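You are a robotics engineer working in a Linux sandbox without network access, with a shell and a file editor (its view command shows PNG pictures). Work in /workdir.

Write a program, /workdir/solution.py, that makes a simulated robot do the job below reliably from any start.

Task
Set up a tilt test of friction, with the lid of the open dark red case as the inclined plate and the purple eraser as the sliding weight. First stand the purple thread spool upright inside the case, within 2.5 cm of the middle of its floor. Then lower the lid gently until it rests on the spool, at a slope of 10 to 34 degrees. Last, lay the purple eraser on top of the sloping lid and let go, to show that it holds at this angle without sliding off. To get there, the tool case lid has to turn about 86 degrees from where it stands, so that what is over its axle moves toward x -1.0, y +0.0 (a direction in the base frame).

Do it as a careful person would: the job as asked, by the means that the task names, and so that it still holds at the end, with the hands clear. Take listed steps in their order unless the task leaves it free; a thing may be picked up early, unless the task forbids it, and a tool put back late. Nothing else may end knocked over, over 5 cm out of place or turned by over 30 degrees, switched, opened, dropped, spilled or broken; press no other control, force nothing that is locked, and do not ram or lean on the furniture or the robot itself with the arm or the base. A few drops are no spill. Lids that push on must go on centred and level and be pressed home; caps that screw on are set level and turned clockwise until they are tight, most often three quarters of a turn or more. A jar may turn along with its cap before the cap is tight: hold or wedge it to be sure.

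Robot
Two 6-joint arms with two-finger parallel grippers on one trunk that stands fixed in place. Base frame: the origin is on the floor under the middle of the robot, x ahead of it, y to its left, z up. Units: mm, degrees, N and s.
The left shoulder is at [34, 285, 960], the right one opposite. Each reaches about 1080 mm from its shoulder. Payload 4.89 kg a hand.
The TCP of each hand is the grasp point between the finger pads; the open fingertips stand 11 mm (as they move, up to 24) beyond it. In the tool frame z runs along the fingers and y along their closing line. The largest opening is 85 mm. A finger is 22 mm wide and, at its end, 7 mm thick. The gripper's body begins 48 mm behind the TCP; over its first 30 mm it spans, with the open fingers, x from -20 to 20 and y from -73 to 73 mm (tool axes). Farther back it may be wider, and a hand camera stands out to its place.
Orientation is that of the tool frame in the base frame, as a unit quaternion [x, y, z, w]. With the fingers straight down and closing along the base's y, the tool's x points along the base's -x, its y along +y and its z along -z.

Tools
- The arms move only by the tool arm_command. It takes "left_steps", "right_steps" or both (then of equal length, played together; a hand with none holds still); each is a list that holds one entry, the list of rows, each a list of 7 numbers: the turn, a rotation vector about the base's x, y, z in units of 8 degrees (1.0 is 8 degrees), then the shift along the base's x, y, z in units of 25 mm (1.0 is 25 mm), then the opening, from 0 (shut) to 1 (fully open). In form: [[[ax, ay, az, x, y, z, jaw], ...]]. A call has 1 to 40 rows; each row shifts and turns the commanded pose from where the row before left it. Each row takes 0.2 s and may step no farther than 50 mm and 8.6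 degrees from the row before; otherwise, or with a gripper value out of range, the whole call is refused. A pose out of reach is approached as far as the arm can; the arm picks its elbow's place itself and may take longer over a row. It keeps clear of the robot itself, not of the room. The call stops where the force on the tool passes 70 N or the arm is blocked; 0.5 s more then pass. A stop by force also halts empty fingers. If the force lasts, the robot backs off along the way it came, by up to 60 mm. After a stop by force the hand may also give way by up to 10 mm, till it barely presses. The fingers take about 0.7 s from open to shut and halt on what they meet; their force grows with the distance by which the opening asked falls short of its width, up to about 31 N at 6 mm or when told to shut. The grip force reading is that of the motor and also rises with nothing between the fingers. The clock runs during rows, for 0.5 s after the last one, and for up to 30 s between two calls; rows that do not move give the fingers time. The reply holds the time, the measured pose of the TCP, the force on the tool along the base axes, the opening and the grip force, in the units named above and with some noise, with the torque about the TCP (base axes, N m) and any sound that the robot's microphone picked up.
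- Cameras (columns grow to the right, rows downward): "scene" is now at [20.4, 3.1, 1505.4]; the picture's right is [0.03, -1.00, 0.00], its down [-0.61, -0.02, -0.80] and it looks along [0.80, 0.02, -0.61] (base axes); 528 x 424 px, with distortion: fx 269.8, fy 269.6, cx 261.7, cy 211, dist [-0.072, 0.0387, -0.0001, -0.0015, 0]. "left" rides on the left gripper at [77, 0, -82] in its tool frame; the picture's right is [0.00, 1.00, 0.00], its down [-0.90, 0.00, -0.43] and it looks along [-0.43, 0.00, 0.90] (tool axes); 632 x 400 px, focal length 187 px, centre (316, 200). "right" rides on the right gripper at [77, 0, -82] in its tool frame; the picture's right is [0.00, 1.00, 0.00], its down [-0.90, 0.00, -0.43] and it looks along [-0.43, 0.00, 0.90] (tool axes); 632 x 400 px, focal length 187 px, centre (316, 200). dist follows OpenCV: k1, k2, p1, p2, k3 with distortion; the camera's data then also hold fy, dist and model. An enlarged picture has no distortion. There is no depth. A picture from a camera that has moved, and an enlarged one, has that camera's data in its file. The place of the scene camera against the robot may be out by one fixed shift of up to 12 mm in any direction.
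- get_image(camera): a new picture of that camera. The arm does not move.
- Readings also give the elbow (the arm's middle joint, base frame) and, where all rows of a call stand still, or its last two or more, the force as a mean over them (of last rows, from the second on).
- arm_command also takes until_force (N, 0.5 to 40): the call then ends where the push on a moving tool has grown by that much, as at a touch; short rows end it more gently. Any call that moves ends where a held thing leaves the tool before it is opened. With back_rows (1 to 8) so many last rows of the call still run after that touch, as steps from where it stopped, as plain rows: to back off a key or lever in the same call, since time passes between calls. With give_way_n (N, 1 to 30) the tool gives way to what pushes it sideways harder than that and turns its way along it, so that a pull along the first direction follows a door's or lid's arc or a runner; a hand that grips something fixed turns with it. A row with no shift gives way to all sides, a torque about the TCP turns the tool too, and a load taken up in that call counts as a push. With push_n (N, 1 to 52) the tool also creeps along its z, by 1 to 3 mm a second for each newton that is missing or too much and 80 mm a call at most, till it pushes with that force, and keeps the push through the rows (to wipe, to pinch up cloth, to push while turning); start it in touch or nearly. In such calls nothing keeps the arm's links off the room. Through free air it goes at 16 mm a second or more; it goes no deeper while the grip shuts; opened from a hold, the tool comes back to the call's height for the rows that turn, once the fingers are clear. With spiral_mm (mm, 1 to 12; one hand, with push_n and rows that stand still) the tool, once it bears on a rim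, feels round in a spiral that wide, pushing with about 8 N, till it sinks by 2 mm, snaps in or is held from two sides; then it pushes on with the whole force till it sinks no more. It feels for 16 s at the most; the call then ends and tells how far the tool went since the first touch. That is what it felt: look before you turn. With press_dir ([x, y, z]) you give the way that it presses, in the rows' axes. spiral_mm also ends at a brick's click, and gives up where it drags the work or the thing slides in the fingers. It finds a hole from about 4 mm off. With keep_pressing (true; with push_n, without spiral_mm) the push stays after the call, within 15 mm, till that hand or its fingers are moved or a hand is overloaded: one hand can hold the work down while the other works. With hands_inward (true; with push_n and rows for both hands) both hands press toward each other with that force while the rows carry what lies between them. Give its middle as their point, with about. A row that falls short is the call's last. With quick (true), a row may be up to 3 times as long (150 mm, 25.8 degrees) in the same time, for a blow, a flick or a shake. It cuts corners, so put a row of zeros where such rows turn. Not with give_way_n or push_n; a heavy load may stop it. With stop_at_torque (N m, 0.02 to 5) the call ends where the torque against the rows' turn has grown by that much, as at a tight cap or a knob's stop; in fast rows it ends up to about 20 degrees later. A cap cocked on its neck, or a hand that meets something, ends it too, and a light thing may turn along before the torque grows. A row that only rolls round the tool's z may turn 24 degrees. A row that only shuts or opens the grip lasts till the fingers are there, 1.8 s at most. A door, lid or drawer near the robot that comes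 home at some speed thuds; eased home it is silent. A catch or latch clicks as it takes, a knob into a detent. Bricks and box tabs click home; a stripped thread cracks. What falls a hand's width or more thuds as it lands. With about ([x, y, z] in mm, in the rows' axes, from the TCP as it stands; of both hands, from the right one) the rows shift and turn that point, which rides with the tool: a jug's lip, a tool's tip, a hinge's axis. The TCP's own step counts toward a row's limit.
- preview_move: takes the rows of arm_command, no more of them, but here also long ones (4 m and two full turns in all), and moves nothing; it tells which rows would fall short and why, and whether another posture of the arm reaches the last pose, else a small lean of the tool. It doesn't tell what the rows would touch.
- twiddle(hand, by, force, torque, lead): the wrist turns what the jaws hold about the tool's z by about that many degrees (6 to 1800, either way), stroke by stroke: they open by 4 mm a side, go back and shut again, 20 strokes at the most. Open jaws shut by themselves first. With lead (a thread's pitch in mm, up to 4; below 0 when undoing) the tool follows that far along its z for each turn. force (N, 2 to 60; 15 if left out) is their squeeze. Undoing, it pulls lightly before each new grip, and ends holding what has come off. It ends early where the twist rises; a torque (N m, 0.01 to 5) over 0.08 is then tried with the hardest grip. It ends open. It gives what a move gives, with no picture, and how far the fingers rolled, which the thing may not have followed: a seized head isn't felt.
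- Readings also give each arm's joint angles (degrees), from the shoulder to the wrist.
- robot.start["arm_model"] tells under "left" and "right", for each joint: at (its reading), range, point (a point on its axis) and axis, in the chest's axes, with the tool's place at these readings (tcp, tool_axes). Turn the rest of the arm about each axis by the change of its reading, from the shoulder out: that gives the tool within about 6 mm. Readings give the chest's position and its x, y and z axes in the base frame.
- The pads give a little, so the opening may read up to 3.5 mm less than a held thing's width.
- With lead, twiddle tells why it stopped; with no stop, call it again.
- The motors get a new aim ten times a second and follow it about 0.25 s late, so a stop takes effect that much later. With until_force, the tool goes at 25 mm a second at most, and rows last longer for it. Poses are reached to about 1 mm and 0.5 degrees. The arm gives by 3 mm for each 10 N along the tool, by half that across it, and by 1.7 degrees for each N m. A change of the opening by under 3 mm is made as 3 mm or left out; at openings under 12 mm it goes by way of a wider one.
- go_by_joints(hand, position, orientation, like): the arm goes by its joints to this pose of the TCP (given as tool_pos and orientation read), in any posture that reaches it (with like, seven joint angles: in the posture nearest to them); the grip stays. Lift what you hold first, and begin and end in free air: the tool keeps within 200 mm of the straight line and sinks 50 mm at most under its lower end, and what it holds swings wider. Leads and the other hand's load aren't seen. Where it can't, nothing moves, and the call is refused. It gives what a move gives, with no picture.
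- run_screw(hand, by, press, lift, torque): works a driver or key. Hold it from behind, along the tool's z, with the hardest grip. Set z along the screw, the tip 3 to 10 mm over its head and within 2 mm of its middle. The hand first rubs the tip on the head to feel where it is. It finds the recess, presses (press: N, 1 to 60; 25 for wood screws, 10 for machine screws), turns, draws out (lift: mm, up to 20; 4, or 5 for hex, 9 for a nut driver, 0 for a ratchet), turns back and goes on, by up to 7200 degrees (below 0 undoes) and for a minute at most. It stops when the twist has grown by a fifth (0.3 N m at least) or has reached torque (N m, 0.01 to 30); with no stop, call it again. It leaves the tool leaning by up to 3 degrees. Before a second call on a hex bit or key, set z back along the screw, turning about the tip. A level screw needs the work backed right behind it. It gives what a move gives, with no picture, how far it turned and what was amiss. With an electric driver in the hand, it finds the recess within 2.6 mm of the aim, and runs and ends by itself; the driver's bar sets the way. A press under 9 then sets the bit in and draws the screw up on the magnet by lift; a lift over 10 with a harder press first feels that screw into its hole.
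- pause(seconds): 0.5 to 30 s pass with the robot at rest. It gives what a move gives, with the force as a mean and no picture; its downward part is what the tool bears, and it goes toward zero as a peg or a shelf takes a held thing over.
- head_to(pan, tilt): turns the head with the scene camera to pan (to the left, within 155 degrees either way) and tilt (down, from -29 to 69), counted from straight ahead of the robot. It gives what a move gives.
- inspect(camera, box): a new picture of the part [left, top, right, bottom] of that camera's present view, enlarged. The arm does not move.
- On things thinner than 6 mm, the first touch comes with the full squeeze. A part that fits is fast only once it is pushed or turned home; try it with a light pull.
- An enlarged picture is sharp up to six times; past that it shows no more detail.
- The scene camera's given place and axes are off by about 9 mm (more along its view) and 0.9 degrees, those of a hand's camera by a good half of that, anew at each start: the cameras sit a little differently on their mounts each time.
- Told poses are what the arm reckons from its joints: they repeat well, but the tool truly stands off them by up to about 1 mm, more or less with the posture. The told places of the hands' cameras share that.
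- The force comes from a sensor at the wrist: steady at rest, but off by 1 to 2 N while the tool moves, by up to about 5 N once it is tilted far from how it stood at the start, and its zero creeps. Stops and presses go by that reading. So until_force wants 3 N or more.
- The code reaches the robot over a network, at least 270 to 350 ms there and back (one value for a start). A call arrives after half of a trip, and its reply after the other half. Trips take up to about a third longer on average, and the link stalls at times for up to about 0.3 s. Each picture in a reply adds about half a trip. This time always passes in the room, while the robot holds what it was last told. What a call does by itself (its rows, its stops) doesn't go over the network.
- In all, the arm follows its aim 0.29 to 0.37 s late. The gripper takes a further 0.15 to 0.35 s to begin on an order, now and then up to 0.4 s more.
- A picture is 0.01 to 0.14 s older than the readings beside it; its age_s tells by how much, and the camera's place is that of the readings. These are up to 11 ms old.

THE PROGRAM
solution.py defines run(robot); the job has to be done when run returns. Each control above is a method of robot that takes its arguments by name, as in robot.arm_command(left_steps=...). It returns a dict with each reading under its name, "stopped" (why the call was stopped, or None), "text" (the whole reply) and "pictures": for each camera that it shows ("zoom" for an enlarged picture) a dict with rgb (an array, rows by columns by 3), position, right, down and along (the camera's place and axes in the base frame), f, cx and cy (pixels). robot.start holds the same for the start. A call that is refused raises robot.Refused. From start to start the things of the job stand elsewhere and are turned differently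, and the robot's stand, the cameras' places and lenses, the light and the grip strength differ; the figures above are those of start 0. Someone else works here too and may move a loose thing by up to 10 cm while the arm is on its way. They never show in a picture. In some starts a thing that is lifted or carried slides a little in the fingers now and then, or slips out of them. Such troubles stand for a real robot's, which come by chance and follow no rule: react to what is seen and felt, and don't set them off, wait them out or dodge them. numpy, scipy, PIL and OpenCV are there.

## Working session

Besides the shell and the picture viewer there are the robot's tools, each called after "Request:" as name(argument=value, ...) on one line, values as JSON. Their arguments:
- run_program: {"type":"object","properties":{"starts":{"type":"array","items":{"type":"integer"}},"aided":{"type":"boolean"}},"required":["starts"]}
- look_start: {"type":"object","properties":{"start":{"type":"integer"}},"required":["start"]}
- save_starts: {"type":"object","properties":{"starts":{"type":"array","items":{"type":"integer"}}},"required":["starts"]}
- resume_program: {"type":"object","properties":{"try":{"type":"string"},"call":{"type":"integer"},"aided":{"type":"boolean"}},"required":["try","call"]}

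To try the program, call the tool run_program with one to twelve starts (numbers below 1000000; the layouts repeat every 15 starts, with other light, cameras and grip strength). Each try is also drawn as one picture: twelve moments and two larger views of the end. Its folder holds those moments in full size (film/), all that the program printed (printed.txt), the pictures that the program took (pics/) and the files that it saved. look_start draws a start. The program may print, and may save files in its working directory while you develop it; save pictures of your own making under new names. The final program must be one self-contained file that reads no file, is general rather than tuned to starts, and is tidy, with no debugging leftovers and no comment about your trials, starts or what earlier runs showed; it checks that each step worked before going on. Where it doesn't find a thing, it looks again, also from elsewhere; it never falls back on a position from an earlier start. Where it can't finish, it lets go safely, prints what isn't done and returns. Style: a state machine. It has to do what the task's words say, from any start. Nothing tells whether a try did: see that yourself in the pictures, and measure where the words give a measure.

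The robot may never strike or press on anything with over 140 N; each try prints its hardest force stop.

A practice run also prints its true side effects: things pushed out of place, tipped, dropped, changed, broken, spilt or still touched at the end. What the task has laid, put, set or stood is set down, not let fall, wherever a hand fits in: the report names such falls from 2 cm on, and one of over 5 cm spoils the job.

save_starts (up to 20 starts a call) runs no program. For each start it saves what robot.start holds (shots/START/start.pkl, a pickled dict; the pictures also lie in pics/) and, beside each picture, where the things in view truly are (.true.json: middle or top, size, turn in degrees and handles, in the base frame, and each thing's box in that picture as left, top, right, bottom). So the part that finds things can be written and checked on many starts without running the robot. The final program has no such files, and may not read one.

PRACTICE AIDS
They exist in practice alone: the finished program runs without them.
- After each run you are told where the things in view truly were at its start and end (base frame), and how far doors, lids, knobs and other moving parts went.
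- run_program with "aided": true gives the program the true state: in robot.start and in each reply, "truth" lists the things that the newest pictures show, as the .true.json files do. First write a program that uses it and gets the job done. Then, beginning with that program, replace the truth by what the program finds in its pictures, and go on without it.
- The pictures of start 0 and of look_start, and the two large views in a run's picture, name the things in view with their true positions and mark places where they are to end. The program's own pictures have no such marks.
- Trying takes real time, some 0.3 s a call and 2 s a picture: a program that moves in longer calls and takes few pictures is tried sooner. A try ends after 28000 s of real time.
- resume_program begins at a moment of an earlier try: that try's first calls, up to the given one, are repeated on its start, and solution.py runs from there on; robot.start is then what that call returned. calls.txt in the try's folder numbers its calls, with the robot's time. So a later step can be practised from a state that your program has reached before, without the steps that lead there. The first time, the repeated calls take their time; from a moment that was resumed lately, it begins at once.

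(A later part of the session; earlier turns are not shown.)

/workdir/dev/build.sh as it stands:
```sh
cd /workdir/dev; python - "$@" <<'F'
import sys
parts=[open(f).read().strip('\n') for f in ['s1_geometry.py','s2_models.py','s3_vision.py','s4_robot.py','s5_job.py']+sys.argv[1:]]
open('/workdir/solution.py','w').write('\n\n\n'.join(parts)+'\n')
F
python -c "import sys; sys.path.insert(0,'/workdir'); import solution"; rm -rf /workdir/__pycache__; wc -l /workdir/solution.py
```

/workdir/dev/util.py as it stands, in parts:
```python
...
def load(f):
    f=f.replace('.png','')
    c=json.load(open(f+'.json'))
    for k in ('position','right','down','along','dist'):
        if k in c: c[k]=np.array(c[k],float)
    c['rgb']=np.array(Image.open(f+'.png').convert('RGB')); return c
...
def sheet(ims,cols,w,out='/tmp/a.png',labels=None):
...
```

```bash
cd /workdir/dev; cat s5_job.py
```

```text
# ------------------------------------------------------------------ the job

TOUCH = 3.5       # N; what counts as a touch
MAX_VISITS = 24   # to any one state
STEPS = ("stand the spool in the case", "lower the lid onto the spool", "lay the eraser on the lid")


class State(Enum):
    SURVEY = auto()
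    CALIBRATE = auto()
    MEASURE_CASE = auto()
    FIND = auto()
    APPROACH = auto()
    AIM = auto()
    GRASP = auto()
    CARRY = auto()
    SET_DOWN = auto()
    PUT_BACK = auto()
    CHECK_SPOOL = auto()
    REACH_LID = auto()
    LOWER_LID = auto()
    CHECK_LID = auto()
    CHECK_ERASER = auto()
    DONE = auto()
    GIVE_UP = auto()


class Job:
    """The state machine: each state is the method of its name and returns the next state."""

    def __init__(self, robot):
        self.robot = robot
        self.scene = Camera(robot, "scene")
        self.left, self.right = Arm(robot, "left"), Arm(robot, "right")
        self.arm = self.right   # at work; the other one is parked
        self.steps_done = 0
        self.case = None
        self.spot = None        # for the spool, in the case's frame
        self.slope = None       # that the lid should have on the spool
        self.where = None       # to look for the thing
        self.thing = None       # its latest sighting
        self.home = None        # its last foot on the table
        self.hold = None        # the grasp chosen for it
        self.held = None        # its frame in the tool's, while it is held
        self.goal = None        # the tool pose that sets it down
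        self.placed = False     # whether it was last set down at its place, rather than lost
        self.misses = []        # places where it seemed to be but wasn't
        self.blocked = []       # tool poses at which a grasp failed

    def run(self):
        state, visits = State.SURVEY, Counter()
        while state not in (State.DONE, State.GIVE_UP):
            visits[state] += 1
            if visits[state] > MAX_VISITS:
                state = self.setback(f"{state.name} has been tried too often", State.GIVE_UP)
                continue
            try:
                state = getattr(self, state.name.lower())()
            except self.robot.Refused as refusal:
                state = self.setback(f"a call was refused ({refusal})", State.GIVE_UP)
        if state is State.DONE:
            print(f"Done: the eraser holds on the lid at {self.slope:.0f} degrees.")
        else:
            self.give_up()

    # -------------------------------------------------------------- states

    def survey(self):
        """Find the case with the head's camera, turning the head if need be."""
        for arm in (self.left, self.right):
            arm.move([arm.park_pose])
        for gaze in (None, (0, 40), (30, 40), (-30, 40)):
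            if gaze:
                self.robot.head_to(pan=gaze[0], tilt=gaze[1])
            self.scene.whole = View(self.robot.get_image(camera="scene")["pictures"]["scene"])
            for guess in guess_cases(self.scene.whole):
                wood = apply(guess.base, block(range(-200, -120, 10), range(-300, 301, 20), [0]))
                self.scene.cast = self.scene.whole.colour_cast(wood)
                view = self.scene.look(apply(guess.base, [40, 0, 40]), 250)
                self.case = fit_case(view, guess, x=30, y=20, z=30, yaw=3, angle=5)
                if self.case:
                    return State.CALIBRATE
        return self.setback("the case isn't to be seen", State.GIVE_UP)

    def calibrate(self):
        """Calibrate both hand cameras over the bare table in front of the case."""
        for arm in (self.left, self.right):
            self.take(arm)
            for x, y, z in ((-216, 330, 130), (-240, 230, 110), (-200, 430, 150), (-280, 100, 110)):
                self.travel(frame(place(self.case.base) + [x, y * arm.sign, z], DOWN))
                if arm.calibrate(self.case.z):
                    break
            else:
                return self.setback(f"the {arm.side} camera doesn't show its fingers", State.GIVE_UP)
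        return State.MEASURE_CASE

    def measure_case(self):
        """Measure the open case from above and choose the spool's place in it."""
        for view in self.overviews():
            case = fit_case(view, self.case, x=20, y=20, z=20, yaw=3)
            if case:
                self.case = case
                if self.spot is None:
                    self.spot = choose_spool_spot(view, case)
                return State.FIND
        return self.setback("the case can't be measured", State.GIVE_UP)

    def find(self):
        """Search for the thing whose turn it is."""
        for view in self.search_views():
            for thing in find_things(view, self.shape, self.case):
                self.where = place(thing.pose)
                if all(norm(self.where - miss) > 40 for miss in self.misses):
                    return State.APPROACH
        if self.misses:
            self.misses = []
            return State.FIND
        return self.setback(f"the {self.shape.name} isn't to be seen", State.GIVE_UP)

    def approach(self):
        """Bring the nearer hand's camera over the place where the thing should be."""
        if abs(self.where[1] - self.case.y) > 120:
            self.take(self.left if self.where[1] > self.case.y else self.right)
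        for offset in ([-55, 0, 115], [-20, 60 * self.arm.sign, 150]):
            self.travel(frame(self.where + offset, DOWN))
            if self.see(110):
                return self.check if self.placed else State.AIM
        self.misses.append(self.where)
        return self.setback(f"the {self.shape.name} isn't where it was expected", State.FIND)

    def aim(self):
        """Hover over the thing until a new look agrees with the one before."""
        self.placed = False
        self.hold = self.choose_grasp()
        if self.hold:
            self.travel(backed(self.hold.tool, HOVER), self.hold.opening)
            if not self.see(60):
                return State.APPROACH
            self.hold = self.choose_grasp()
        if not self.hold:
            return self.setback(f"there is no way to take the {self.shape.name}", State.APPROACH)
        return State.GRASP if self.lined_up(self.hold) else State.AIM

    def grasp(self):
        """Come down round the thing, see that it lies between the pads, and shut."""
        arm, hold = self.arm, self.hold
        planned = np.linalg.inv(hold.tool) @ self.thing.pose
        if arm.move([hold.tool], step=5, until_force=TOUCH):
            arm.move([backed(arm.pose, 3)])
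        if near(arm.pose, hold.tool, 7, 5):
            self.see(45)
            seen = unapply(arm.pose, self.where)
            if norm(seen - place(planned)) < 8:
                arm.grip(0)
                if self.holding():
                    self.held = frame(seen * [1, 0, 1], planned[:3, :3])
                    self.misses, self.blocked = [], []
                    return State.PUT_BACK if self.thing.stance is LYING else State.CARRY
                arm.grip(hold.opening)
        self.blocked.append(hold.tool)
        arm.move([backed(hold.tool, HOVER)], step=15)
        return self.setback(f"the {self.shape.name} wasn't caught", State.APPROACH)

    def carry(self):
        """Bring the thing over its place, and look there how it and the case now stand."""
        self.goal = self.choose_goal()
        if self.goal is None:
            return self.setback(f"the place for the {self.shape.name} is out of reach", State.PUT_BACK)
        if not self.carry_over(self.goal):
            return self.lost()
        lid_doubt = {"angle": 2} if self.shape is ERASER else {}
        view = self.arm.look()
        case = (fit_case(view, self.case, x=8, y=8, yaw=2, **lid_doubt)
                or fit_case(view, self.case, x=50, y=50, yaw=15))
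        if not case:
            return self.setback("the case isn't where it was", State.PUT_BACK)
        self.case = case
        self.goal = self.choose_goal()
        return State.SET_DOWN if self.goal is not None and self.is_over(self.goal) else State.CARRY

    def set_down(self):
        """Lower the thing until it bears, and let go."""
        if not self.lower_onto(self.goal):
            return self.setback("no proper touch was felt", State.CARRY) if self.holding() else self.lost()
        self.release()
        self.placed = True
        return self.check

    def put_back(self):
        """Set the thing back on the table, the spool upright, to take it anew."""
        self.goal = self.choose_placing([self.home])
        if self.goal is None:
            return self.setback(f"the {self.shape.name} can't be put back", State.GIVE_UP)
        if not self.carry_over(self.goal):
            return self.lost()
        self.goal = self.choose_placing([self.home])
        if self.goal is None or not self.is_over(self.goal) or not self.lower_onto(self.goal):
            return State.PUT_BACK if self.holding() else self.lost()
        self.release()
        return State.MEASURE_CASE if self.shape is SPOOL else State.CHECK_LID

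    def check_spool(self):
        """See that the spool stands where the lid will get its slope."""
        if not self.see(60):
            return State.APPROACH
        if not self.spool_stands_well():
            return self.setback("the spool doesn't stand as it should", State.AIM)
        self.steps_done = 1
        return State.REACH_LID

    def reach_lid(self):
        """Hover at the lid's free edge and see that nothing has moved."""
        self.take(self.right)
        first = self.case.angle + 4
        pose, opening = lid_cage(self.case, first)
        if not self.arm.reaches([lid_cage(self.case, angle)[0] for angle in np.linspace(first, 10, 6)]):
            return self.setback("the lid is out of reach", State.GIVE_UP)
        self.travel(backed(pose, 45), opening)
        if self.see(60) and not self.spool_stands_well():
            self.steps_done = 0
            return self.setback("the spool has moved", State.MEASURE_CASE)
        case = fit_case(self.arm.look(), self.case, x=6, y=6, yaw=2, angle=3)
        if not case or not near(case.base, self.case.base, 9, 3):
            self.steps_done = 0
            return self.setback("the case isn't where it was", State.MEASURE_CASE)
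        self.case = replace(self.case, angle=case.angle)
        return State.LOWER_LID if abs(case.angle + 4 - first) < 2 else State.REACH_LID

    def lower_lid(self):
        """Lead the lid down its arc until it is felt to bear, and slip off its edge."""
        arm = self.arm
        angles = np.r_[np.arange(self.case.angle + 4, 25, -1.5), np.arange(24, 5, -0.65)]
        poses, openings = zip(*(lid_cage(self.case, angle) for angle in angles))
        if arm.move(poses[:1], step=5, until_force=4):
            arm.move([backed(poses[0], 45)], step=15)
            return self.setback("the fingers met the lid's edge", State.CHECK_LID)
        index, bears = 0, False
        while index < len(poses) - 1 and not bears:
            before, leg = index, slice(index + 1, index + 21)
            stopped = arm.move(poses[leg], openings=openings[leg], until_force=4)
            index = int(np.argmin([norm(place(pose) - place(arm.pose)) for pose in poses]))
            bears = index <= before + 1 or (stopped and angles[index] < self.slope + 7)
        eased = shifted(arm.pose, 4 * Z)
        arm.move([eased, backed(eased, 45)], step=8)
        self.case = replace(self.case, angle=angles[index] - 3)
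        return State.CHECK_LID

    def check_lid(self):
        """Measure the lid's slope from above."""
        for view in self.overviews():
            case = (fit_case(view, self.case, x=10, y=10, yaw=3, angle=3)
                    or fit_case(view, replace(self.case, angle=100), x=20, y=20, yaw=3, angle=8))
            if not case:
                continue
            self.case = case
            if case.angle > 70:
                return self.setback("the lid still stands", State.REACH_LID)
            if abs(case.angle - self.slope) < 3:
                self.placed = self.placed and self.shape is ERASER
                self.steps_done = 2
                return State.FIND
        self.steps_done = 1
        return self.setback("the lid doesn't rest on the spool", State.GIVE_UP)

    def check_eraser(self):
        """See that the eraser stays where it was laid, also once the hand is clear."""
        laid = self.where
        self.robot.pause(seconds=2)
        if not self.see(60) or self.thing.surface != "lid" or norm(self.where - laid) > 12:
            self.placed = False
            return self.setback("the eraser didn't stay where it was laid", State.CHECK_LID)
        self.travel(self.arm.park_pose)
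        seen = find_things(self.scene.look(self.where, 200), ERASER, self.case)
        if not any(norm(place(thing.pose) - self.where) < 70 for thing in seen):
            return self.setback("the eraser is no longer seen on the lid", State.CHECK_LID)
        self.steps_done = 3
        return State.DONE

    def give_up(self):
        """Set down whatever is held, clear the hand and tell what is left."""
        try:
            if self.held is not None and self.holding():
                goal = shifted(self.arm.pose, place(self.home) - place(self.arm.pose @ self.held))
                self.carry_over(goal)
                self.arm.move([goal], step=2, until_force=TOUCH)
                self.release()
            if self.case:
                self.travel(self.arm.park_pose)
        except self.robot.Refused as refusal:
            print(f"The hand couldn't be cleared ({refusal}).")
        print("Not done: " + "; ".join(STEPS[self.steps_done:]) + ".")

    # -------------------------------------------------------------- what the states share

    @property
    def shape(self):
        return SPOOL if self.steps_done < 2 else ERASER

    @property
    def check(self):
        return State.CHECK_SPOOL if self.shape is SPOOL else State.CHECK_ERASER

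    @staticmethod
    def setback(what, state):
        print(f"Setback: {what}; next is {state.name}.")
        return state

    def take(self, arm):
        if arm is not self.arm:
            self.travel(self.arm.park_pose)
            self.arm = arm

    def travel(self, goal, opening=WIDEST):
        """Move the empty hand; its opening changes only once it has risen."""
        arm = self.arm
        if not near(arm.pose, goal, 2, 1) or opening != arm.opening:
            path = route(self.case, arm.pose, goal, hand_points(max(opening, arm.opening)), 55, 25) + [goal]
            arm.move(path + [goal], openings=[arm.opening] + [opening] * len(path))
            if abs(arm.width - opening) > 3:
                arm.grip(opening)

    def overviews(self):
        for x, z, lean in ((-90, 190, 10), (-60, 160, 0), (-140, 220, 20)):
            self.travel(self.case.base @ frame([x, 0, z], turn(Y, -lean) @ DOWN))
            yield self.arm.look()

    def search_views(self):
        """Views of the whole work area, first from the head, then from the hands."""
        self.travel(self.arm.park_pose)
        for y in (-330, 330, 0):
            yield self.scene.look(place(self.case.base) + [-60, y, 20], 250)
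        for arm, y in itertools.product((self.right, self.left), (60, 260, 450)):
            self.take(arm)
            self.travel(frame(place(self.case.base) + [-100, y * arm.sign, 180], DOWN))
            yield arm.look()

    def see(self, radius):
        """Look for the thing with the hand's camera, closely first; True if it is seen."""
        for point in (self.where, None):
            found = find_things(self.arm.look(point, radius), self.shape, self.case)
            if found:
                self.thing, self.where = found[0], place(found[0].pose)
                if self.thing.surface == "table" and (self.home is None or self.thing.stance is not LYING):
                    self.home = self.thing.foot
                return True
        return False

    def spool_stands_well(self):
        offset = unapply(self.case.base, self.where)[:2]
        self.slope = slope_on_spool(offset[0])
        return (self.thing.stance is UPRIGHT and norm(offset) < SPOT_TOLERANCE - 3
                and SLOPES[0] + 0.6 < self.slope < SLOPES[1])

    def lined_up(self, hold):
        return near(self.arm.pose, backed(hold.tool, HOVER), 5, 5) and hold.opening == self.arm.opening

    def choose_grasp(self):
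        def cost(hold):
            failures = sum(near(hold.tool, tool, 12, 20) for tool in self.blocked)
            change = min(norm(turn_between(self.arm.pose, hold.tool)) / 3, 15) - 10 * self.lined_up(hold)
            return hold.cost + 25 * failures + change

        ranked = sorted(grasps(self.thing, self.case), key=cost)[:40]
        return next((hold for hold in ranked if self.arm.reaches([backed(hold.tool, HOVER), hold.tool])), None)

    def choose_goal(self):
        if self.shape is SPOOL:
            return self.choose_placing([self.case.base @ frame([*self.spot, FLOOR_Z])])
        return self.choose_placing([self.case.lid @ frame([x, y * self.arm.sign, LID_PANEL])
                                    for x, y in ((0, 0), (-10, 25), (-20, 55), (-25, 90))])

    def choose_placing(self, feet):
        """The best tool pose in reach that rests the held thing on one of these feet, the earlier the better."""
        stance = UPRIGHT if self.shape is SPOOL else self.thing.stance
        hand = hand_points(self.hold.opening)
        options = [(cost + 20 * rank - 30 * self.is_over(tool), tool) for rank, foot in enumerate(feet)
                   for cost, tool in placings(foot, stance, self.held, self.arm.sign)
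                   if self.case.clearance(apply(shifted(tool, 10 * Z), hand)) > 4]
        for _, tool in sorted(options, key=lambda option: option[0])[:30]:
            if self.arm.reaches([shifted(tool, [4, 0, 40]), shifted(tool, [4, 0, -10])]):
                return tool
        return None

    def is_over(self, goal):
        return near(shifted(goal, (place(self.arm.pose) - place(goal)) * Z), self.arm.pose, 5, 5)

    def holding(self):
        return -self.thing.stance.give < self.arm.width - self.hold.width < 4.5

    def look_at_held(self):
        view = self.arm.look(place(self.arm.pose @ self.held), 45, hide_fingers=False)
        slid = fit_held(view, self.shape, self.arm.pose, self.held)
        if slid is not None:
            self.held = slid

    def carry_over(self, goal):
        """Carry the thing to over a goal, just so high that it would clear everything even if it
        slid to the fingertips. False if it leaves the fingers."""
        corners = apply(self.held, self.shape.corners)
        hanging = corners + max(0.0, tip_reach(self.arm.width) - corners[:, 2].min()) * Z
        points = np.vstack([hand_points(self.arm.width), corners, hanging])
        self.arm.move(route(self.case, self.arm.pose, goal, points, 9, 7), step=18)
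        if self.holding():
            self.look_at_held()
        return self.holding()

    def lower_onto(self, goal):
        """Lower the thing until it touches; True if it then rests where the goal would have it."""
        arm, rest = self.arm, goal @ self.held
        touched = (arm.move([shifted(goal, 9 * Z)], step=5, until_force=TOUCH)
                   or arm.move([shifted(goal, -12 * Z)], step=1.5, until_force=TOUCH))
        if not touched or not self.holding():
            return False
        self.look_at_held()
        return near(arm.pose @ self.held, rest, 8, 10)

    def release(self):
        self.where, self.held = place(self.arm.pose @ self.held), None
        self.arm.grip(min(self.hold.width + 20, WIDEST))
        self.arm.move([backed(self.arm.pose, HOVER)], step=15)

    def lost(self):
        self.where, self.held = place(self.arm.pose @ self.held), None
        return self.setback(f"the {self.shape.name} slipped out of the fingers", State.APPROACH)


def run(robot):
    Job(robot).run()
```

```bash
cd /workdir/dev; cat tracing.py meddleA.py scen.py show.sh t12.py t13.py util.py; ls ../runs | tail -20; cat ../runs/012_*37*/printed.txt
```

```text
# ---- development tracing (not part of the final file)
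import pickle, traceback
_plain_run = run
def run(robot):
    f = open('out.txt', 'w'); np.set_printoptions(precision=1, suppress=True, linewidth=200)
    T = {}; log = []; cur = ['']; last = [robot.start]
    def P(*a): print(*a, file=f, flush=True)
    def upd(L):
        for t in L.get('truth', []) or []:
            n = t['name']
            if n == 'tool case' and 'top' not in t: continue
            if n == 'eraser' and t['centre'][1] < -90 and 767.5 < t['centre'][2] < 776: continue
            if n in ('tool case', 'eraser', 'thread spool', 'tool case lid'): T[n] = t
    upd(robot.start)
    class W:
        start = robot.start; Refused = robot.Refused
        def __getattr__(s, name):
            def call(**kw):
                L = getattr(robot, name)(**kw); upd(L)
                if name == 'arm_command':
                    h = 'left' if 'left_steps' in kw else 'right'; last[0] = L
                    P('     ', h, len(kw[h+'_steps'][0]), 't', L['time_s'], L[h+'_tool_pos'], 'F', L[h+'_ft_force'], 'w', L[h+'_grip_width'], (L['stopped'] or '')[:90], [l for l in L['text'].split('\n') if 'sound' in l or 'heard' in l] or '')
                elif name == 'preview_move':
                    if 'every row' not in L['text']: P('      preview', L['text'][:100].replace('\n', ' '))
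                elif name in ('inspect', 'get_image'):
                    cam = kw['camera']; c = job.scene if cam == 'scene' else getattr(job, cam).camera
                    log.append(dict(tag=cur[0], cam=cam, pic=dict(list(L['pictures'].values())[0]), truth=dict(T), mount=c.mount, cast=c.cast, case=job.case and tuple(vars(job.case).values()), held=job.held, steps=job.steps_done,
                                    read={k: v for k, v in last[0].items() if k not in ('pictures', 'truth', 'text')}))
                    P('      pic', len(log)-1, kw)
                return L
            return call
    job = Job(W())
    def wrap(name, fmt):
        g = globals()[name]
        def w(*a, **k):
            r = g(*a, **k); P('   ', name, fmt(r, a)); return r
        globals()[name] = w
    def tr(n): return (T[n].get('top') or T[n].get('centre'), T[n].get('yaw'), T[n].get('tilt'), T[n].get('now')) if n in T else ''
    def tn(sh): return tr('thread spool' if sh is SPOOL else 'eraser')
    wrap('fit_case', lambda r, a: (r and np.array(list(vars(r).values())), tr('tool case'), T.get('tool case lid', {}).get('now')))
    wrap('find_things', lambda r, a: ([(place(s.pose), s.surface, s.shape.stances.index(s.stance), round(float(np.degrees(np.arctan2(s.foot[1,0], s.foot[0,0])))), round(s.quality, 2)) for s in r], tn(a[1])))
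    wrap('fit_held', lambda r, a: None if r is None else (place(r), turn_between(a[3], r)[1].round(1), place(a[2] @ r), tn(a[1])))
    wrap('fit_mount', lambda r, a: None if r is None else place(r))
    wrap('choose_spool_spot', lambda r, a: r)
    for st in State:
        n = st.name.lower()
        if hasattr(job, n):
            def m(g=getattr(job, n), n=n):
                cur[0] = n; P(n.upper()); return g()
            setattr(job, n, m)
    sb = job.setback
    job.setback = lambda what, state: (P('  !!', what), state)[1]
    if 'meddle' in globals(): meddle(job, P, T)
    try: job.run()
    except Exception: P(traceback.format_exc()); raise
    finally: pickle.dump(log, open('log.pkl', 'wb'))
def meddle(job, P, T):
    rng = np.random.default_rng(int(job.robot.start['left_tool_pos'][0]*10)); done = set(); carry = job.carry
    def m():
        if job.shape.name in done: return carry()
        done.add(job.shape.name); arm = job.arm; P('  !! MEDDLE', SCEN)
        if job.shape is SPOOL:
            p = place(arm.pose).copy(); yaw = rng.uniform(-90, 90); lean = 48
            if 'B' in SCEN:
                p = apply(job.case.base, [rng.uniform(-30, -10), rng.uniform(-40, 20), 44]); yaw = rng.uniform(-110, -70)
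                arm.move([shifted(arm.pose, 70*Z), frame(p+60*Z, turn(Z, yaw)@DOWN)], step=20)
            g = frame(p+2*Z, turn(Z, yaw)@turn(Y, lean)@DOWN)
            arm.move([shifted(arm.pose, 15*Z), shifted(g, 25*Z), g], step=15); arm.grip(45); arm.move([backed(g, 70)])
        else:
            if 'C' in SCEN:
                k = rng.integers(3); gap = rng.uniform(1, 6); P('  !! side', k, gap)
                foot = job.case.base @ [frame([-87-11-gap, 70, 0], turn(Z, -90)), frame([0, 176+11+gap, 0], turn(Z, -5)), frame([-87-31-gap, 50, 0])][k]
                out = job.case.base[:3,:3] @ [-X, Y, -X][k]
                g = min((t for c, t in placings(foot, FLAT, job.held, 1) if abs(t[:3,1]@foot[:3,0]) < .1), key=lambda t: abs(attitude(t)[1]))
                g = shifted(g, 45*out); job.carry_over(g); job.lower_onto(g); arm.grip(40); arm.move([backed(g, 70)]); arm.grip(0)
                half = 31 if k == 2 else 11
                q = frame(place(foot)+(45+half+25)*out+26*Z, turn(np.cross(Z, out), 25)@turn(Z, 0 if k == 1 else 90)@DOWN)
                arm.move([shifted(q, 70*Z), q], step=20); arm.move([shifted(q, -52*out)], step=4); arm.move([q, shifted(q, 80*Z)], step=20)
                job.held = np.linalg.inv(arm.pose) @ foot
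            else:
                g = job.choose_placing([job.case.lid @ frame([rng.uniform(-85, 0), rng.uniform(120, 178), LID_PANEL])]); job.carry_over(g); arm.move([shifted(arm.pose, 10*Z)]); arm.grip(45)
        return job.lost()
    job.carry = m
SCEN='AC'
grep -v "pic \|preview" /workdir/runs/$1/out.txt | sed 's/array//g; s/np.float64//g; s/the force on the tool changed.*/touch/; s/  */ /g' | cut -c1-150
from util import *
import sys,time
np.set_printoptions(precision=1,suppress=True,linewidth=200)
src=''.join(open(f+'.py').read()+'\n' for f in ('s1_geometry','s2_models','s3_vision'))
exec(src)
def toolof(e):
    h=e['cam']; return frame(e['read'][h+'_tool_pos'],Rotation.from_quat(e['read'][h+'_orientation']).as_matrix())
def truecase(e):
    c=e['truth']['tool case']['top']; return Case(c[0],c[1],760,0,e['truth']['tool case lid']['now'])
def viewof(e,hide=True):
    v=View(e['pic'],e['mount'],e['cast'])
    if e['cam']!='scene' and hide: v.hide([apply(toolof(e),s) for s in gripper_solids(e['read'][e['cam']+'_grip_width'])])
    return v
def old():
    LL=logs('007*')
    for n,L in LL.items():
        C={}
        for e in L:
            if e['tag']=='calib':
                v=View(e['pic']); T=toolof(e); C[e['cam']]=fit_mount(v,T,85.2),v.colour_cast(block(range(0,90,10),range(-80,81,10),[0])+[*place(T)[:2],760])
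        C['scene']=np.eye(4),View(L[1]['pic']).colour_cast(apply(truecase(L[1]).base,block(range(-200,-120,10),range(-200,200,20),[0])))
        for e in L: e['mount'],e['cast']=C[e['cam']]
    return LL
def report(R):
    for k,a in R.items():
        bad=[x for x in a if isinstance(x,str)]; a=np.array([x for x in a if not isinstance(x,str)])
        print(k,len(a),bad,*(('mean',a.mean(0),'min',a.min(0),'max',a.max(0)) if len(a) else ()))
if __name__=='__main__':
  LL=old(); LL.update({n:L[:16] for n,L in logs('008*').items()})
  for off in (0,0.6,1.2):
    exec(src.replace("        sharp = strength > 0.2\n","        sharp = strength > 0.2; edges = edges + %f*normals\n"%off))
    R={}; rng=np.random.default_rng(0); print('off',off)
    for n,L in LL.items():
      cnt=Counter()
      for e in L:
        tag=e['tag']; cnt[tag]+=1; key=tag+str(cnt[tag]); T=truecase(e)
        D={'case1':dict(x=20,y=20,z=20,yaw=3,angle=4),'measure_case1':dict(x=20,y=20,z=20,yaw=3,angle=4),'case_held1':dict(x=8,y=8,yaw=2),'lid_pre1':dict(x=6,y=6,yaw=2,angle=3),'case_shut1':dict(x=10,y=10,yaw=3,angle=3),'case_shut_held1':dict(x=8,y=8,yaw=2,angle=2)}.get(key)
        if not D: continue
        g=replace(T,**{k:getattr(T,k)+rng.normal()*s*.7 for k,s in D.items()})
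        c=fit_case(viewof(e),g,**D)
        R.setdefault(key,[]).append(n if c is None else [c.x-T.x,c.y-T.y,c.z-T.z,c.yaw,c.angle-T.angle])
    report(R)
from t12 import *
def hole_contrast(view, pose):
    end = np.sign(unapply(pose, place(view.pose))[2]) * SPOOL_HEIGHT / 2
    inner, outer = (rings(*[(radius, end) for radius in radii]) for radii in ((1, 2, 3, 4), (7, 8)))
    light = [sample(view.light, view.project(apply(pose, points))) for points in (inner, outer)]
    return float(np.percentile(light[1],20) - np.percentile(light[0], 10))
LL=old(); LL.update(logs('009*')); LL.update(logs('01[012]*')); R={}
for n,L in LL.items():
    c=0
    for e in L:
        if e['cam']=='scene' or e.get('steps',0)>0 or e['tag'] not in('spool_far','spool_near','spool_at','spool_set','approach','aim','grasp','check_spool'): continue
        c+=1
        if c>14: break
        v=viewof(e); F=find_things(v,SPOOL,Case(*e['case']) if 'case' in e else truecase(e))
        if not F: continue
        eye=unapply(F[0].pose,place(v.pose)); fl=(abs(eye[2])-21.5)/norm(eye); t=e['truth']['thread spool']['tilt']
        if fl>.25: R.setdefault((round(t/90),) + ((n,) if 45<t<135 else ()),[]).append((round(hole_contrast(v,F[0].pose),2),round(float(fl),1)))
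for k,a in R.items(): a=sorted(a); print(k,len(a),a[:12] if len(k)==1 else a[::2])
import sys,json,numpy as np,cv2
sys.path.insert(0,'/workdir/dev')
from lib import proj
from PIL import Image
def load(f):
    f=f.replace('.png','')
    c=json.load(open(f+'.json'))
    for k in ('position','right','down','along','dist'):
        if k in c: c[k]=np.array(c[k],float)
    c['rgb']=np.array(Image.open(f+'.png').convert('RGB')); return c
def rect(c,O,U,V,ur,vr,s=3,grid=20):
    us=np.arange(ur[0],ur[1],1/s);vs=np.arange(vr[0],vr[1],1/s)
    uu,vv=np.meshgrid(us,vs)
    P=np.array(O)+uu.reshape(-1,1)*np.array(U)+vv.reshape(-1,1)*np.array(V)
    p=proj(c,P).astype(np.float32).reshape(*uu.shape,2)
    im=cv2.remap(c['rgb'],p[...,0],p[...,1],cv2.INTER_CUBIC)
    im=(255*(im/255.)**.6).astype(np.uint8)
    if grid:
        for u in range(-400,400,grid):
            for v in range(-400,400,grid):
                cv2.circle(im,(int((u-ur[0])*s),int((v-vr[0])*s)),3 if u%100==0 and v%100==0 else 1,(0,255,0),-1)
    return im
import pickle,glob
from PIL import ImageDraw
def logs(pat='007*'):
    return {d.split('/')[-2]:pickle.load(open(d,'rb')) for d in sorted(glob.glob(f'/workdir/runs/{pat}/log.pkl'))}
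def sheet(ims,cols,w,out='/tmp/a.png',labels=None):
    ims=[Image.fromarray(i).convert('RGB') for i in ims]
    ims=[i.resize((w,int(i.height*w/i.width)),Image.LANCZOS) for i in ims]
    H=max(i.height for i in ims)
    M=Image.new('RGB',(w*cols,H*((len(ims)+cols-1)//cols)))
    for k,i in enumerate(ims):
        if labels: ImageDraw.Draw(i).text((2,2),str(labels[k]),fill=(0,255,0))
        M.paste(i,((k%cols)*w,(k//cols)*H))
    M.save(out)
008_start14
009_start0
009_start11
009_start14
010_start0
010_start12
010_start31
010_start32
010_start33
010_start34
010_start36
010_start5
011_start30
011_start32
011_start33
011_start37
012_start30
012_start32
012_start33
012_start37
Done: the eraser holds on the lid at 12 degrees.
```

```bash
bash /workdir/dev/build.sh; grep -c "truth\|pickle\|meddle" /workdir/solution.py
```

```text
1139 /workdir/solution.py
0
```

Request:
run_program(starts=[101,102,103,104], aided=false)

```text
start 101: the program ran to its end; ended at 160 s after 85 calls; force stops 0; side effects: none; picture: runs/013_start101/film.png
truly, at the start (base frame, mm): thread spool middle [567.0, -258.0, 781.0], turned 85.0 degrees; tool case top [728.0, -1.0, 763.0], turned -90.0 degrees; tool case lid middle [854.0, -1.0, 864.0], turned to 108.0 degrees (shut 0.0, open 108.0); eraser middle [630.0, 212.0, 766.0], turned -173.0 degrees; large tulle bow middle [894.0, -425.0, 956.0], its own corners [[885.0, -483.0, 947.0], [893.0, -413.0, 978.0], [890.0, -396.0, 924.0], [900.0, -372.0, 932.0]], 33% lying open; bone folder middle [758.0, 76.0, 766.0], turned -92.0 degrees; window frame middle [804.0, 305.0, 761.0], turned -93.0 degrees; small tulle bow middle [883.0, -515.0, 969.0], its own corners [[877.0, -491.0, 995.0], [878.0, -511.0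, 999.0], [874.0, -536.0, 995.0], [879.0, -480.0, 987.0]], 23% lying open; tool case middle [730.0, 0.0, 773.0], turned -90.0 degrees
truly, at the end (base frame, mm): thread spool middle [736.0, -15.0, 784.0], turned 82.0 degrees; tool case top [728.0, -1.0, 763.0], turned -90.0 degrees; tool case lid middle [730.0, -1.0, 810.0], turned to 11.5 degrees (shut 0.0, open 108.0); eraser middle [732.0, 1.0, 819.0], turned -180.0 degrees; large tulle bow middle [894.0, -425.0, 956.0], its own corners [[885.0, -483.0, 947.0], [893.0, -413.0, 978.0], [890.0, -396.0, 924.0], [900.0, -372.0, 932.0]], 33% lying open; small tulle bow middle [883.0, -515.0, 969.0], its own corners [[877.0, -491.0, 995.0], [878.0, -511.0, 999.0], [874.0, -536.0, 995.0], [879.0, -480.0, 987.0]], 23% lying open; window frame middle [804.0, 305.0, 761.0], turned -93.0 degrees; powdered tag middle [788.0, 465.0, 761.0], turned -4.0 degrees; album cover middle [879.0, -470.0, 860.0], turned to 24.8 degrees (shut 0.0, open 255.0); glue gun switch middle [805.0, 630.0, 857.0], turned to -12.0 degrees (shut -12.0, open 12.0)
truly, parts that move: tool case lid turns from 0 (shut) to 108 (open) degrees: 108 at the start, 11.4 to 108 on the way, 11.5 at the end; glue gun switch turns from -12 (shut) to 12 (open) degrees: -12 at the start, -12 to -12 on the way, -12 at the end; album cover turns from 0 (shut) to 255 (open) degrees: 24.8 at the start, 24.8 to 24.8 on the way, 24.8 at the end; striped album page turns from 0 (shut) to 255 (open) degrees: 9.2 at the start, 9.2 to 9.2 on the way, 9.2 at the end; flowered album page turns from 0 (shut) to 255 (open) degrees: 9.6 at the start, 9.6 to 9.6 on the way, 9.6 at the end; dotted album page turns from 0 (shut) to 255 (open) degrees: 2.8 at the start, 2.8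 to 2.8 on the way, 2.8 at the end; desk lamp head turns from 0 (shut) to 50 (open) degrees: 0 at the start, 0 to 0 on the way, 0 at the end; glue gun trigger turns from 0 (shut) to 20 (open) degrees: -0 at the start, -0 to -0 on the way, -0 at the end
Setback: the eraser wasn't caught; next is APPROACH.
Done: the eraser holds on the lid at 11 degrees.

start 102: the program ran to its end; ended at 138 s after 75 calls; force stops 0; side effects: none; picture: runs/013_start102/film.png
truly, at the start (base frame, mm): thread spool middle [771.0, -288.0, 781.0], turned 58.0 degrees; tool case top [778.0, 0.0, 763.0], turned -90.0 degrees; tool case lid middle [904.0, -1.0, 864.0], turned to 108.0 degrees (shut 0.0, open 108.0); eraser middle [617.0, 186.0, 766.0], turned 2.0 degrees; large tulle bow middle [944.0, -425.0, 956.0], its own corners [[935.0, -482.0, 947.0], [943.0, -412.0, 978.0], [940.0, -396.0, 924.0], [950.0, -372.0, 932.0]], 33% lying open; small tulle bow middle [933.0, -515.0, 969.0], its own corners [[927.0, -490.0, 995.0], [928.0, -511.0, 999.0], [924.0, -535.0, 995.0], [929.0, -480.0, 987.0]], 23% lying open; album cover middle [929.0, -470.0, 860.0], turned to 24.8 degrees (shut 0.0, open 255.0); striped album page middle [961.0, -470.0, 847.0], turned to 9.2 degrees (shut 0.0, open 255.0); eraser middle [773.0, -106.0, 769.0], turned -85.0 degrees; flowered album page middle [966.0, -474.0, 850.0], turned to 9.6 degrees (shut 0.0, open 255.0); pen middle [735.0, -81.0, 768.0], turned -92.0 degrees; dotted album page middle [983.0, -477.0, 850.0], turned to 2.8 degrees (shut 0.0, open 255.0)
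truly, at the end (base frame, mm): thread spool middle [788.0, -16.0, 784.0], turned 57.0 degrees; tool case top [778.0, 0.0, 763.0], turned -90.0 degrees; tool case lid middle [780.0, -1.0, 811.0], turned to 11.8 degrees (shut 0.0, open 108.0); eraser middle [785.0, 0.0, 819.0], turned 0.0 degrees; large tulle bow middle [944.0, -425.0, 956.0], its own corners [[935.0, -482.0, 947.0], [943.0, -412.0, 978.0], [940.0, -396.0, 924.0], [950.0, -372.0, 932.0]], 33% lying open; small tulle bow middle [933.0, -515.0, 969.0], its own corners [[927.0, -490.0, 995.0], [928.0, -511.0, 999.0], [924.0, -535.0, 995.0], [929.0, -480.0, 987.0]], 23% lying open; album cover middle [929.0, -470.0, 860.0], turned to 24.8 degrees (shut 0.0, open 255.0); striped album page middle [961.0, -470.0, 847.0], turned to 9.2 degrees (shut 0.0, open 255.0); eraser middle [773.0, -106.0, 769.0], turned -85.0 degrees; flowered album page middle [966.0, -474.0, 850.0], turned to 9.6 degrees (shut 0.0, open 255.0); pen middle [735.0, -81.0, 768.0], turned -92.0 degrees; dotted album page middle [983.0, -477.0, 850.0], turned to 2.8 degrees (shut 0.0, open 255.0)
truly, parts that move: tool case lid turns from 0 (shut) to 108 (open) degrees: 108 at the start, 11.8 to 108 on the way, 11.8 at the end; album cover turns from 0 (shut) to 255 (open) degrees: 24.8 at the start, 24.8 to 24.8 on the way, 24.8 at the end; striped album page turns from 0 (shut) to 255 (open) degrees: 9.2 at the start, 9.2 to 9.2 on the way, 9.2 at the end; flowered album page turns from 0 (shut) to 255 (open) degrees: 9.6 at the start, 9.6 to 9.6 on the way, 9.6 at the end; dotted album page turns from 0 (shut) to 255 (open) degrees: 2.8 at the start, 2.8 to 2.8 on the way, 2.8 at the end; glue gun switch turns from -12 (shut) to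 12 (open) degrees: -12 at the start, -12 to -12 on the way, -12 at the end; large tulle bow knot turns from 0 (shut) to 188 (open) degrees: 0 at the start, 0 to 0 on the way, 0 at the end; desk lamp head turns from 0 (shut) to 50 (open) degrees: 0 at the start, 0 to 0 on the way, 0 at the end
Done: the eraser holds on the lid at 12 degrees.

start 103: the program ran to its end; ended at 145 s after 80 calls; force stops 0; side effects: none; picture: runs/013_start103/film.png
truly, at the start (base frame, mm): thread spool middle [657.0, -356.0, 781.0], turned 18.0 degrees; tool case top [728.0, -51.0, 763.0], turned -90.0 degrees; tool case lid middle [854.0, -51.0, 864.0], turned to 108.0 degrees (shut 0.0, open 108.0); eraser middle [707.0, 256.0, 766.0], turned 28.0 degrees; large tulle bow middle [894.0, -475.0, 956.0], its own corners [[885.0, -533.0, 947.0], [893.0, -463.0, 978.0], [890.0, -446.0, 924.0], [900.0, -422.0, 932.0]], 33% lying open; small tulle bow middle [883.0, -565.0, 969.0], its own corners [[877.0, -541.0, 995.0], [878.0, -561.0, 999.0], [874.0, -586.0, 995.0], [879.0, -530.0, 987.0]], 23% lying open
truly, at the end (base frame, mm): thread spool middle [737.0, -64.0, 784.0], turned 18.0 degrees; tool case top [728.0, -51.0, 763.0], turned -90.0 degrees; tool case lid middle [730.0, -51.0, 811.0], turned to 11.7 degrees (shut 0.0, open 108.0); eraser middle [733.0, -51.0, 819.0], turned 0.0 degrees; large tulle bow middle [894.0, -475.0, 956.0], its own corners [[885.0, -533.0, 947.0], [893.0, -463.0, 978.0], [890.0, -446.0, 924.0], [900.0, -422.0, 932.0]], 33% lying open; small tulle bow middle [883.0, -565.0, 969.0], its own corners [[877.0, -541.0, 995.0], [878.0, -561.0, 999.0], [874.0, -586.0, 995.0], [879.0, -530.0, 987.0]], 23% lying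 open
truly, parts that move: tool case lid turns from 0 (shut) to 108 (open) degrees: 108 at the start, 11.6 to 108 on the way, 11.7 at the end; glue gun switch turns from -12 (shut) to 12 (open) degrees: -12 at the start, -12 to -12 on the way, -12 at the end; album cover turns from 0 (shut) to 255 (open) degrees: 24.8 at the start, 24.8 to 24.8 on the way, 24.8 at the end; striped album page turns from 0 (shut) to 255 (open) degrees: 9.2 at the start, 9.2 to 9.2 on the way, 9.2 at the end; flowered album page turns from 0 (shut) to 255 (open) degrees: 9.6 at the start, 9.6 to 9.6 on the way, 9.6 at the end; large tulle bow knot turns from 0 (shut) to 188 (open) degrees: 0 at the start, 0 to 0 on the way, 0 at the end; small tulle bow knot turns from 0 (shut) to 188 (open) degrees: 0 at the start, 0 to 0 on the way, 0 at the end; dotted album page turns from 0 (shut) to 255 (open) degrees: 2.8 at the start, 2.8 to 2.8 on the way, 2.8 at the end
Done: the eraser holds on the lid at 12 degrees.

start 104: the program ran to its end; ended at 152 s after 80 calls; force stops 0; side effects: none; picture: runs/013_start104/film.png
truly, at the start (base frame, mm): thread spool middle [666.0, -354.0, 781.0], turned -159.0 degrees; tool case top [728.0, 0.0, 763.0], turned -90.0 degrees; tool case lid middle [854.0, -1.0, 864.0], turned to 108.0 degrees (shut 0.0, open 108.0); eraser middle [559.0, 247.0, 766.0], turned -121.0 degrees
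truly, at the end (base frame, mm): thread spool middle [738.0, -15.0, 784.0], turned -159.0 degrees; tool case top [728.0, 0.0, 763.0], turned -90.0 degrees; tool case lid middle [730.0, -1.0, 811.0], turned to 11.8 degrees (shut 0.0, open 108.0); eraser middle [734.0, 1.0, 819.0], turned -180.0 degrees
truly, parts that move: tool case lid turns from 0 (shut) to 108 (open) degrees: 108 at the start, 11.7 to 108 on the way, 11.8 at the end; glue gun switch turns from -12 (shut) to 12 (open) degrees: -12 at the start, -12 to -12 on the way, -12 at the end; album cover turns from 0 (shut) to 255 (open) degrees: 24.8 at the start, 24.8 to 24.8 on the way, 24.8 at the end; striped album page turns from 0 (shut) to 255 (open) degrees: 9.2 at the start, 9.2 to 9.2 on the way, 9.2 at the end; flowered album page turns from 0 (shut) to 255 (open) degrees: 9.6 at the start, 9.6 to 9.6 on the way, 9.6 at the end; dotted album page turns from 0 (shut) to 255 (open) degrees: 2.8 at the start, 2.8 to 2.8 on the way, 2.8 at the end; desk lamp head turns from 0 (shut) to 50 (open) degrees: 0 at the start, 0 to 0 on the way, 0 at the end
Done: the eraser holds on the lid at 12 degrees.
```

View /workdir/runs/013_start101/film.png

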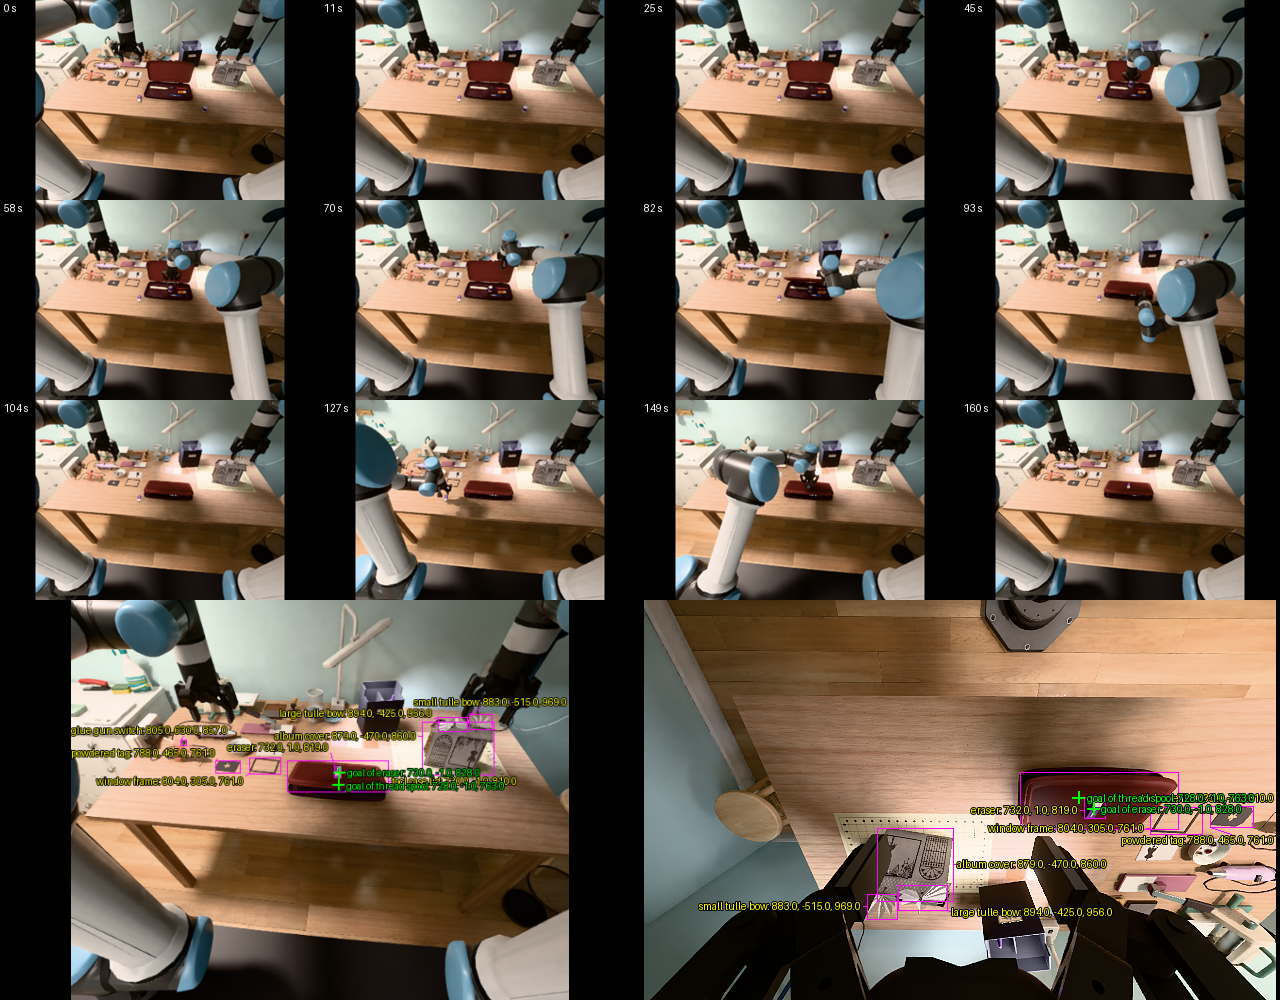

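```bash
cd /workdir/runs/013_start101; cut -c1-170 calls.txt | sed -n 45,85p; ls pics | grep png | tr '\n' ' '
```

```text
45 87.0 s arm_command
46 91.0 s arm_command
47 93.5 s arm_command
48 99.1 s arm_command
49 99.5 s inspect
50 104.1 s arm_command
51 104.5 s inspect
52 105.0 s inspect
53 108.7 s arm_command
54 109.0 s inspect
55 109.7 s preview_move
56 111.9 s arm_command
57 112.3 s inspect
58 113.0 s preview_move
59 116.4 s arm_command
60 116.8 s inspect
61 117.4 s inspect
62 119.8 s arm_command
63 122.2 s arm_command
64 122.6 s inspect
65 123.2 s preview_move
66 125.7 s arm_command
67 126.1 s inspect
68 126.8 s preview_move
69 130.4 s arm_command
70 130.8 s inspect
71 132.9 s arm_command
72 133.4 s preview_move
73 140.1 s arm_command
74 140.4 s inspect
75 140.9 s inspect
76 141.4 s preview_move
77 143.1 s arm_command
78 146.2 s arm_command
79 146.5 s inspect
80 148.9 s arm_command
81 151.0 s arm_command
82 153.8 s pause
83 154.2 s inspect
84 159.1 s arm_command
85 159.4 s inspect
000_left.png 000_right.png 000_scene.png 003_scene.png 004_zoom.png 006_zoom.png 010_zoom.png 013_zoom.png 016_zoom.png 018_zoom.png 022_zoom.png 026_zoom.png 031_zoom.png 032_zoom.png 037_zoom.png 040_zoom.png 044_zoom.png 045_zoom.png 049_zoom.png 050_zoom.png 064_zoom.png 066_zoom.png 068_zoom.png 070_zoom.png 074_zoom.png 077_zoom.png 078_zoom.png 082_zoom.png 085_zoom.png 089_zoom.png 094_zoom.png 095_zoom.png 099_zoom.png 104_zoom.png 107_zoom.png 
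```

```bash
cd /workdir/dev; cp /workdir/solution.py /workdir/dev/solution_v1.txt; python -c "
from util import *
n=['070','074','077','078','082','085','089']
sheet([load('/workdir/runs/013_start101/pics/%s_zoom'%k)['rgb'] for k in n],4,380,labels=n)"
```

```text
(no output)
```

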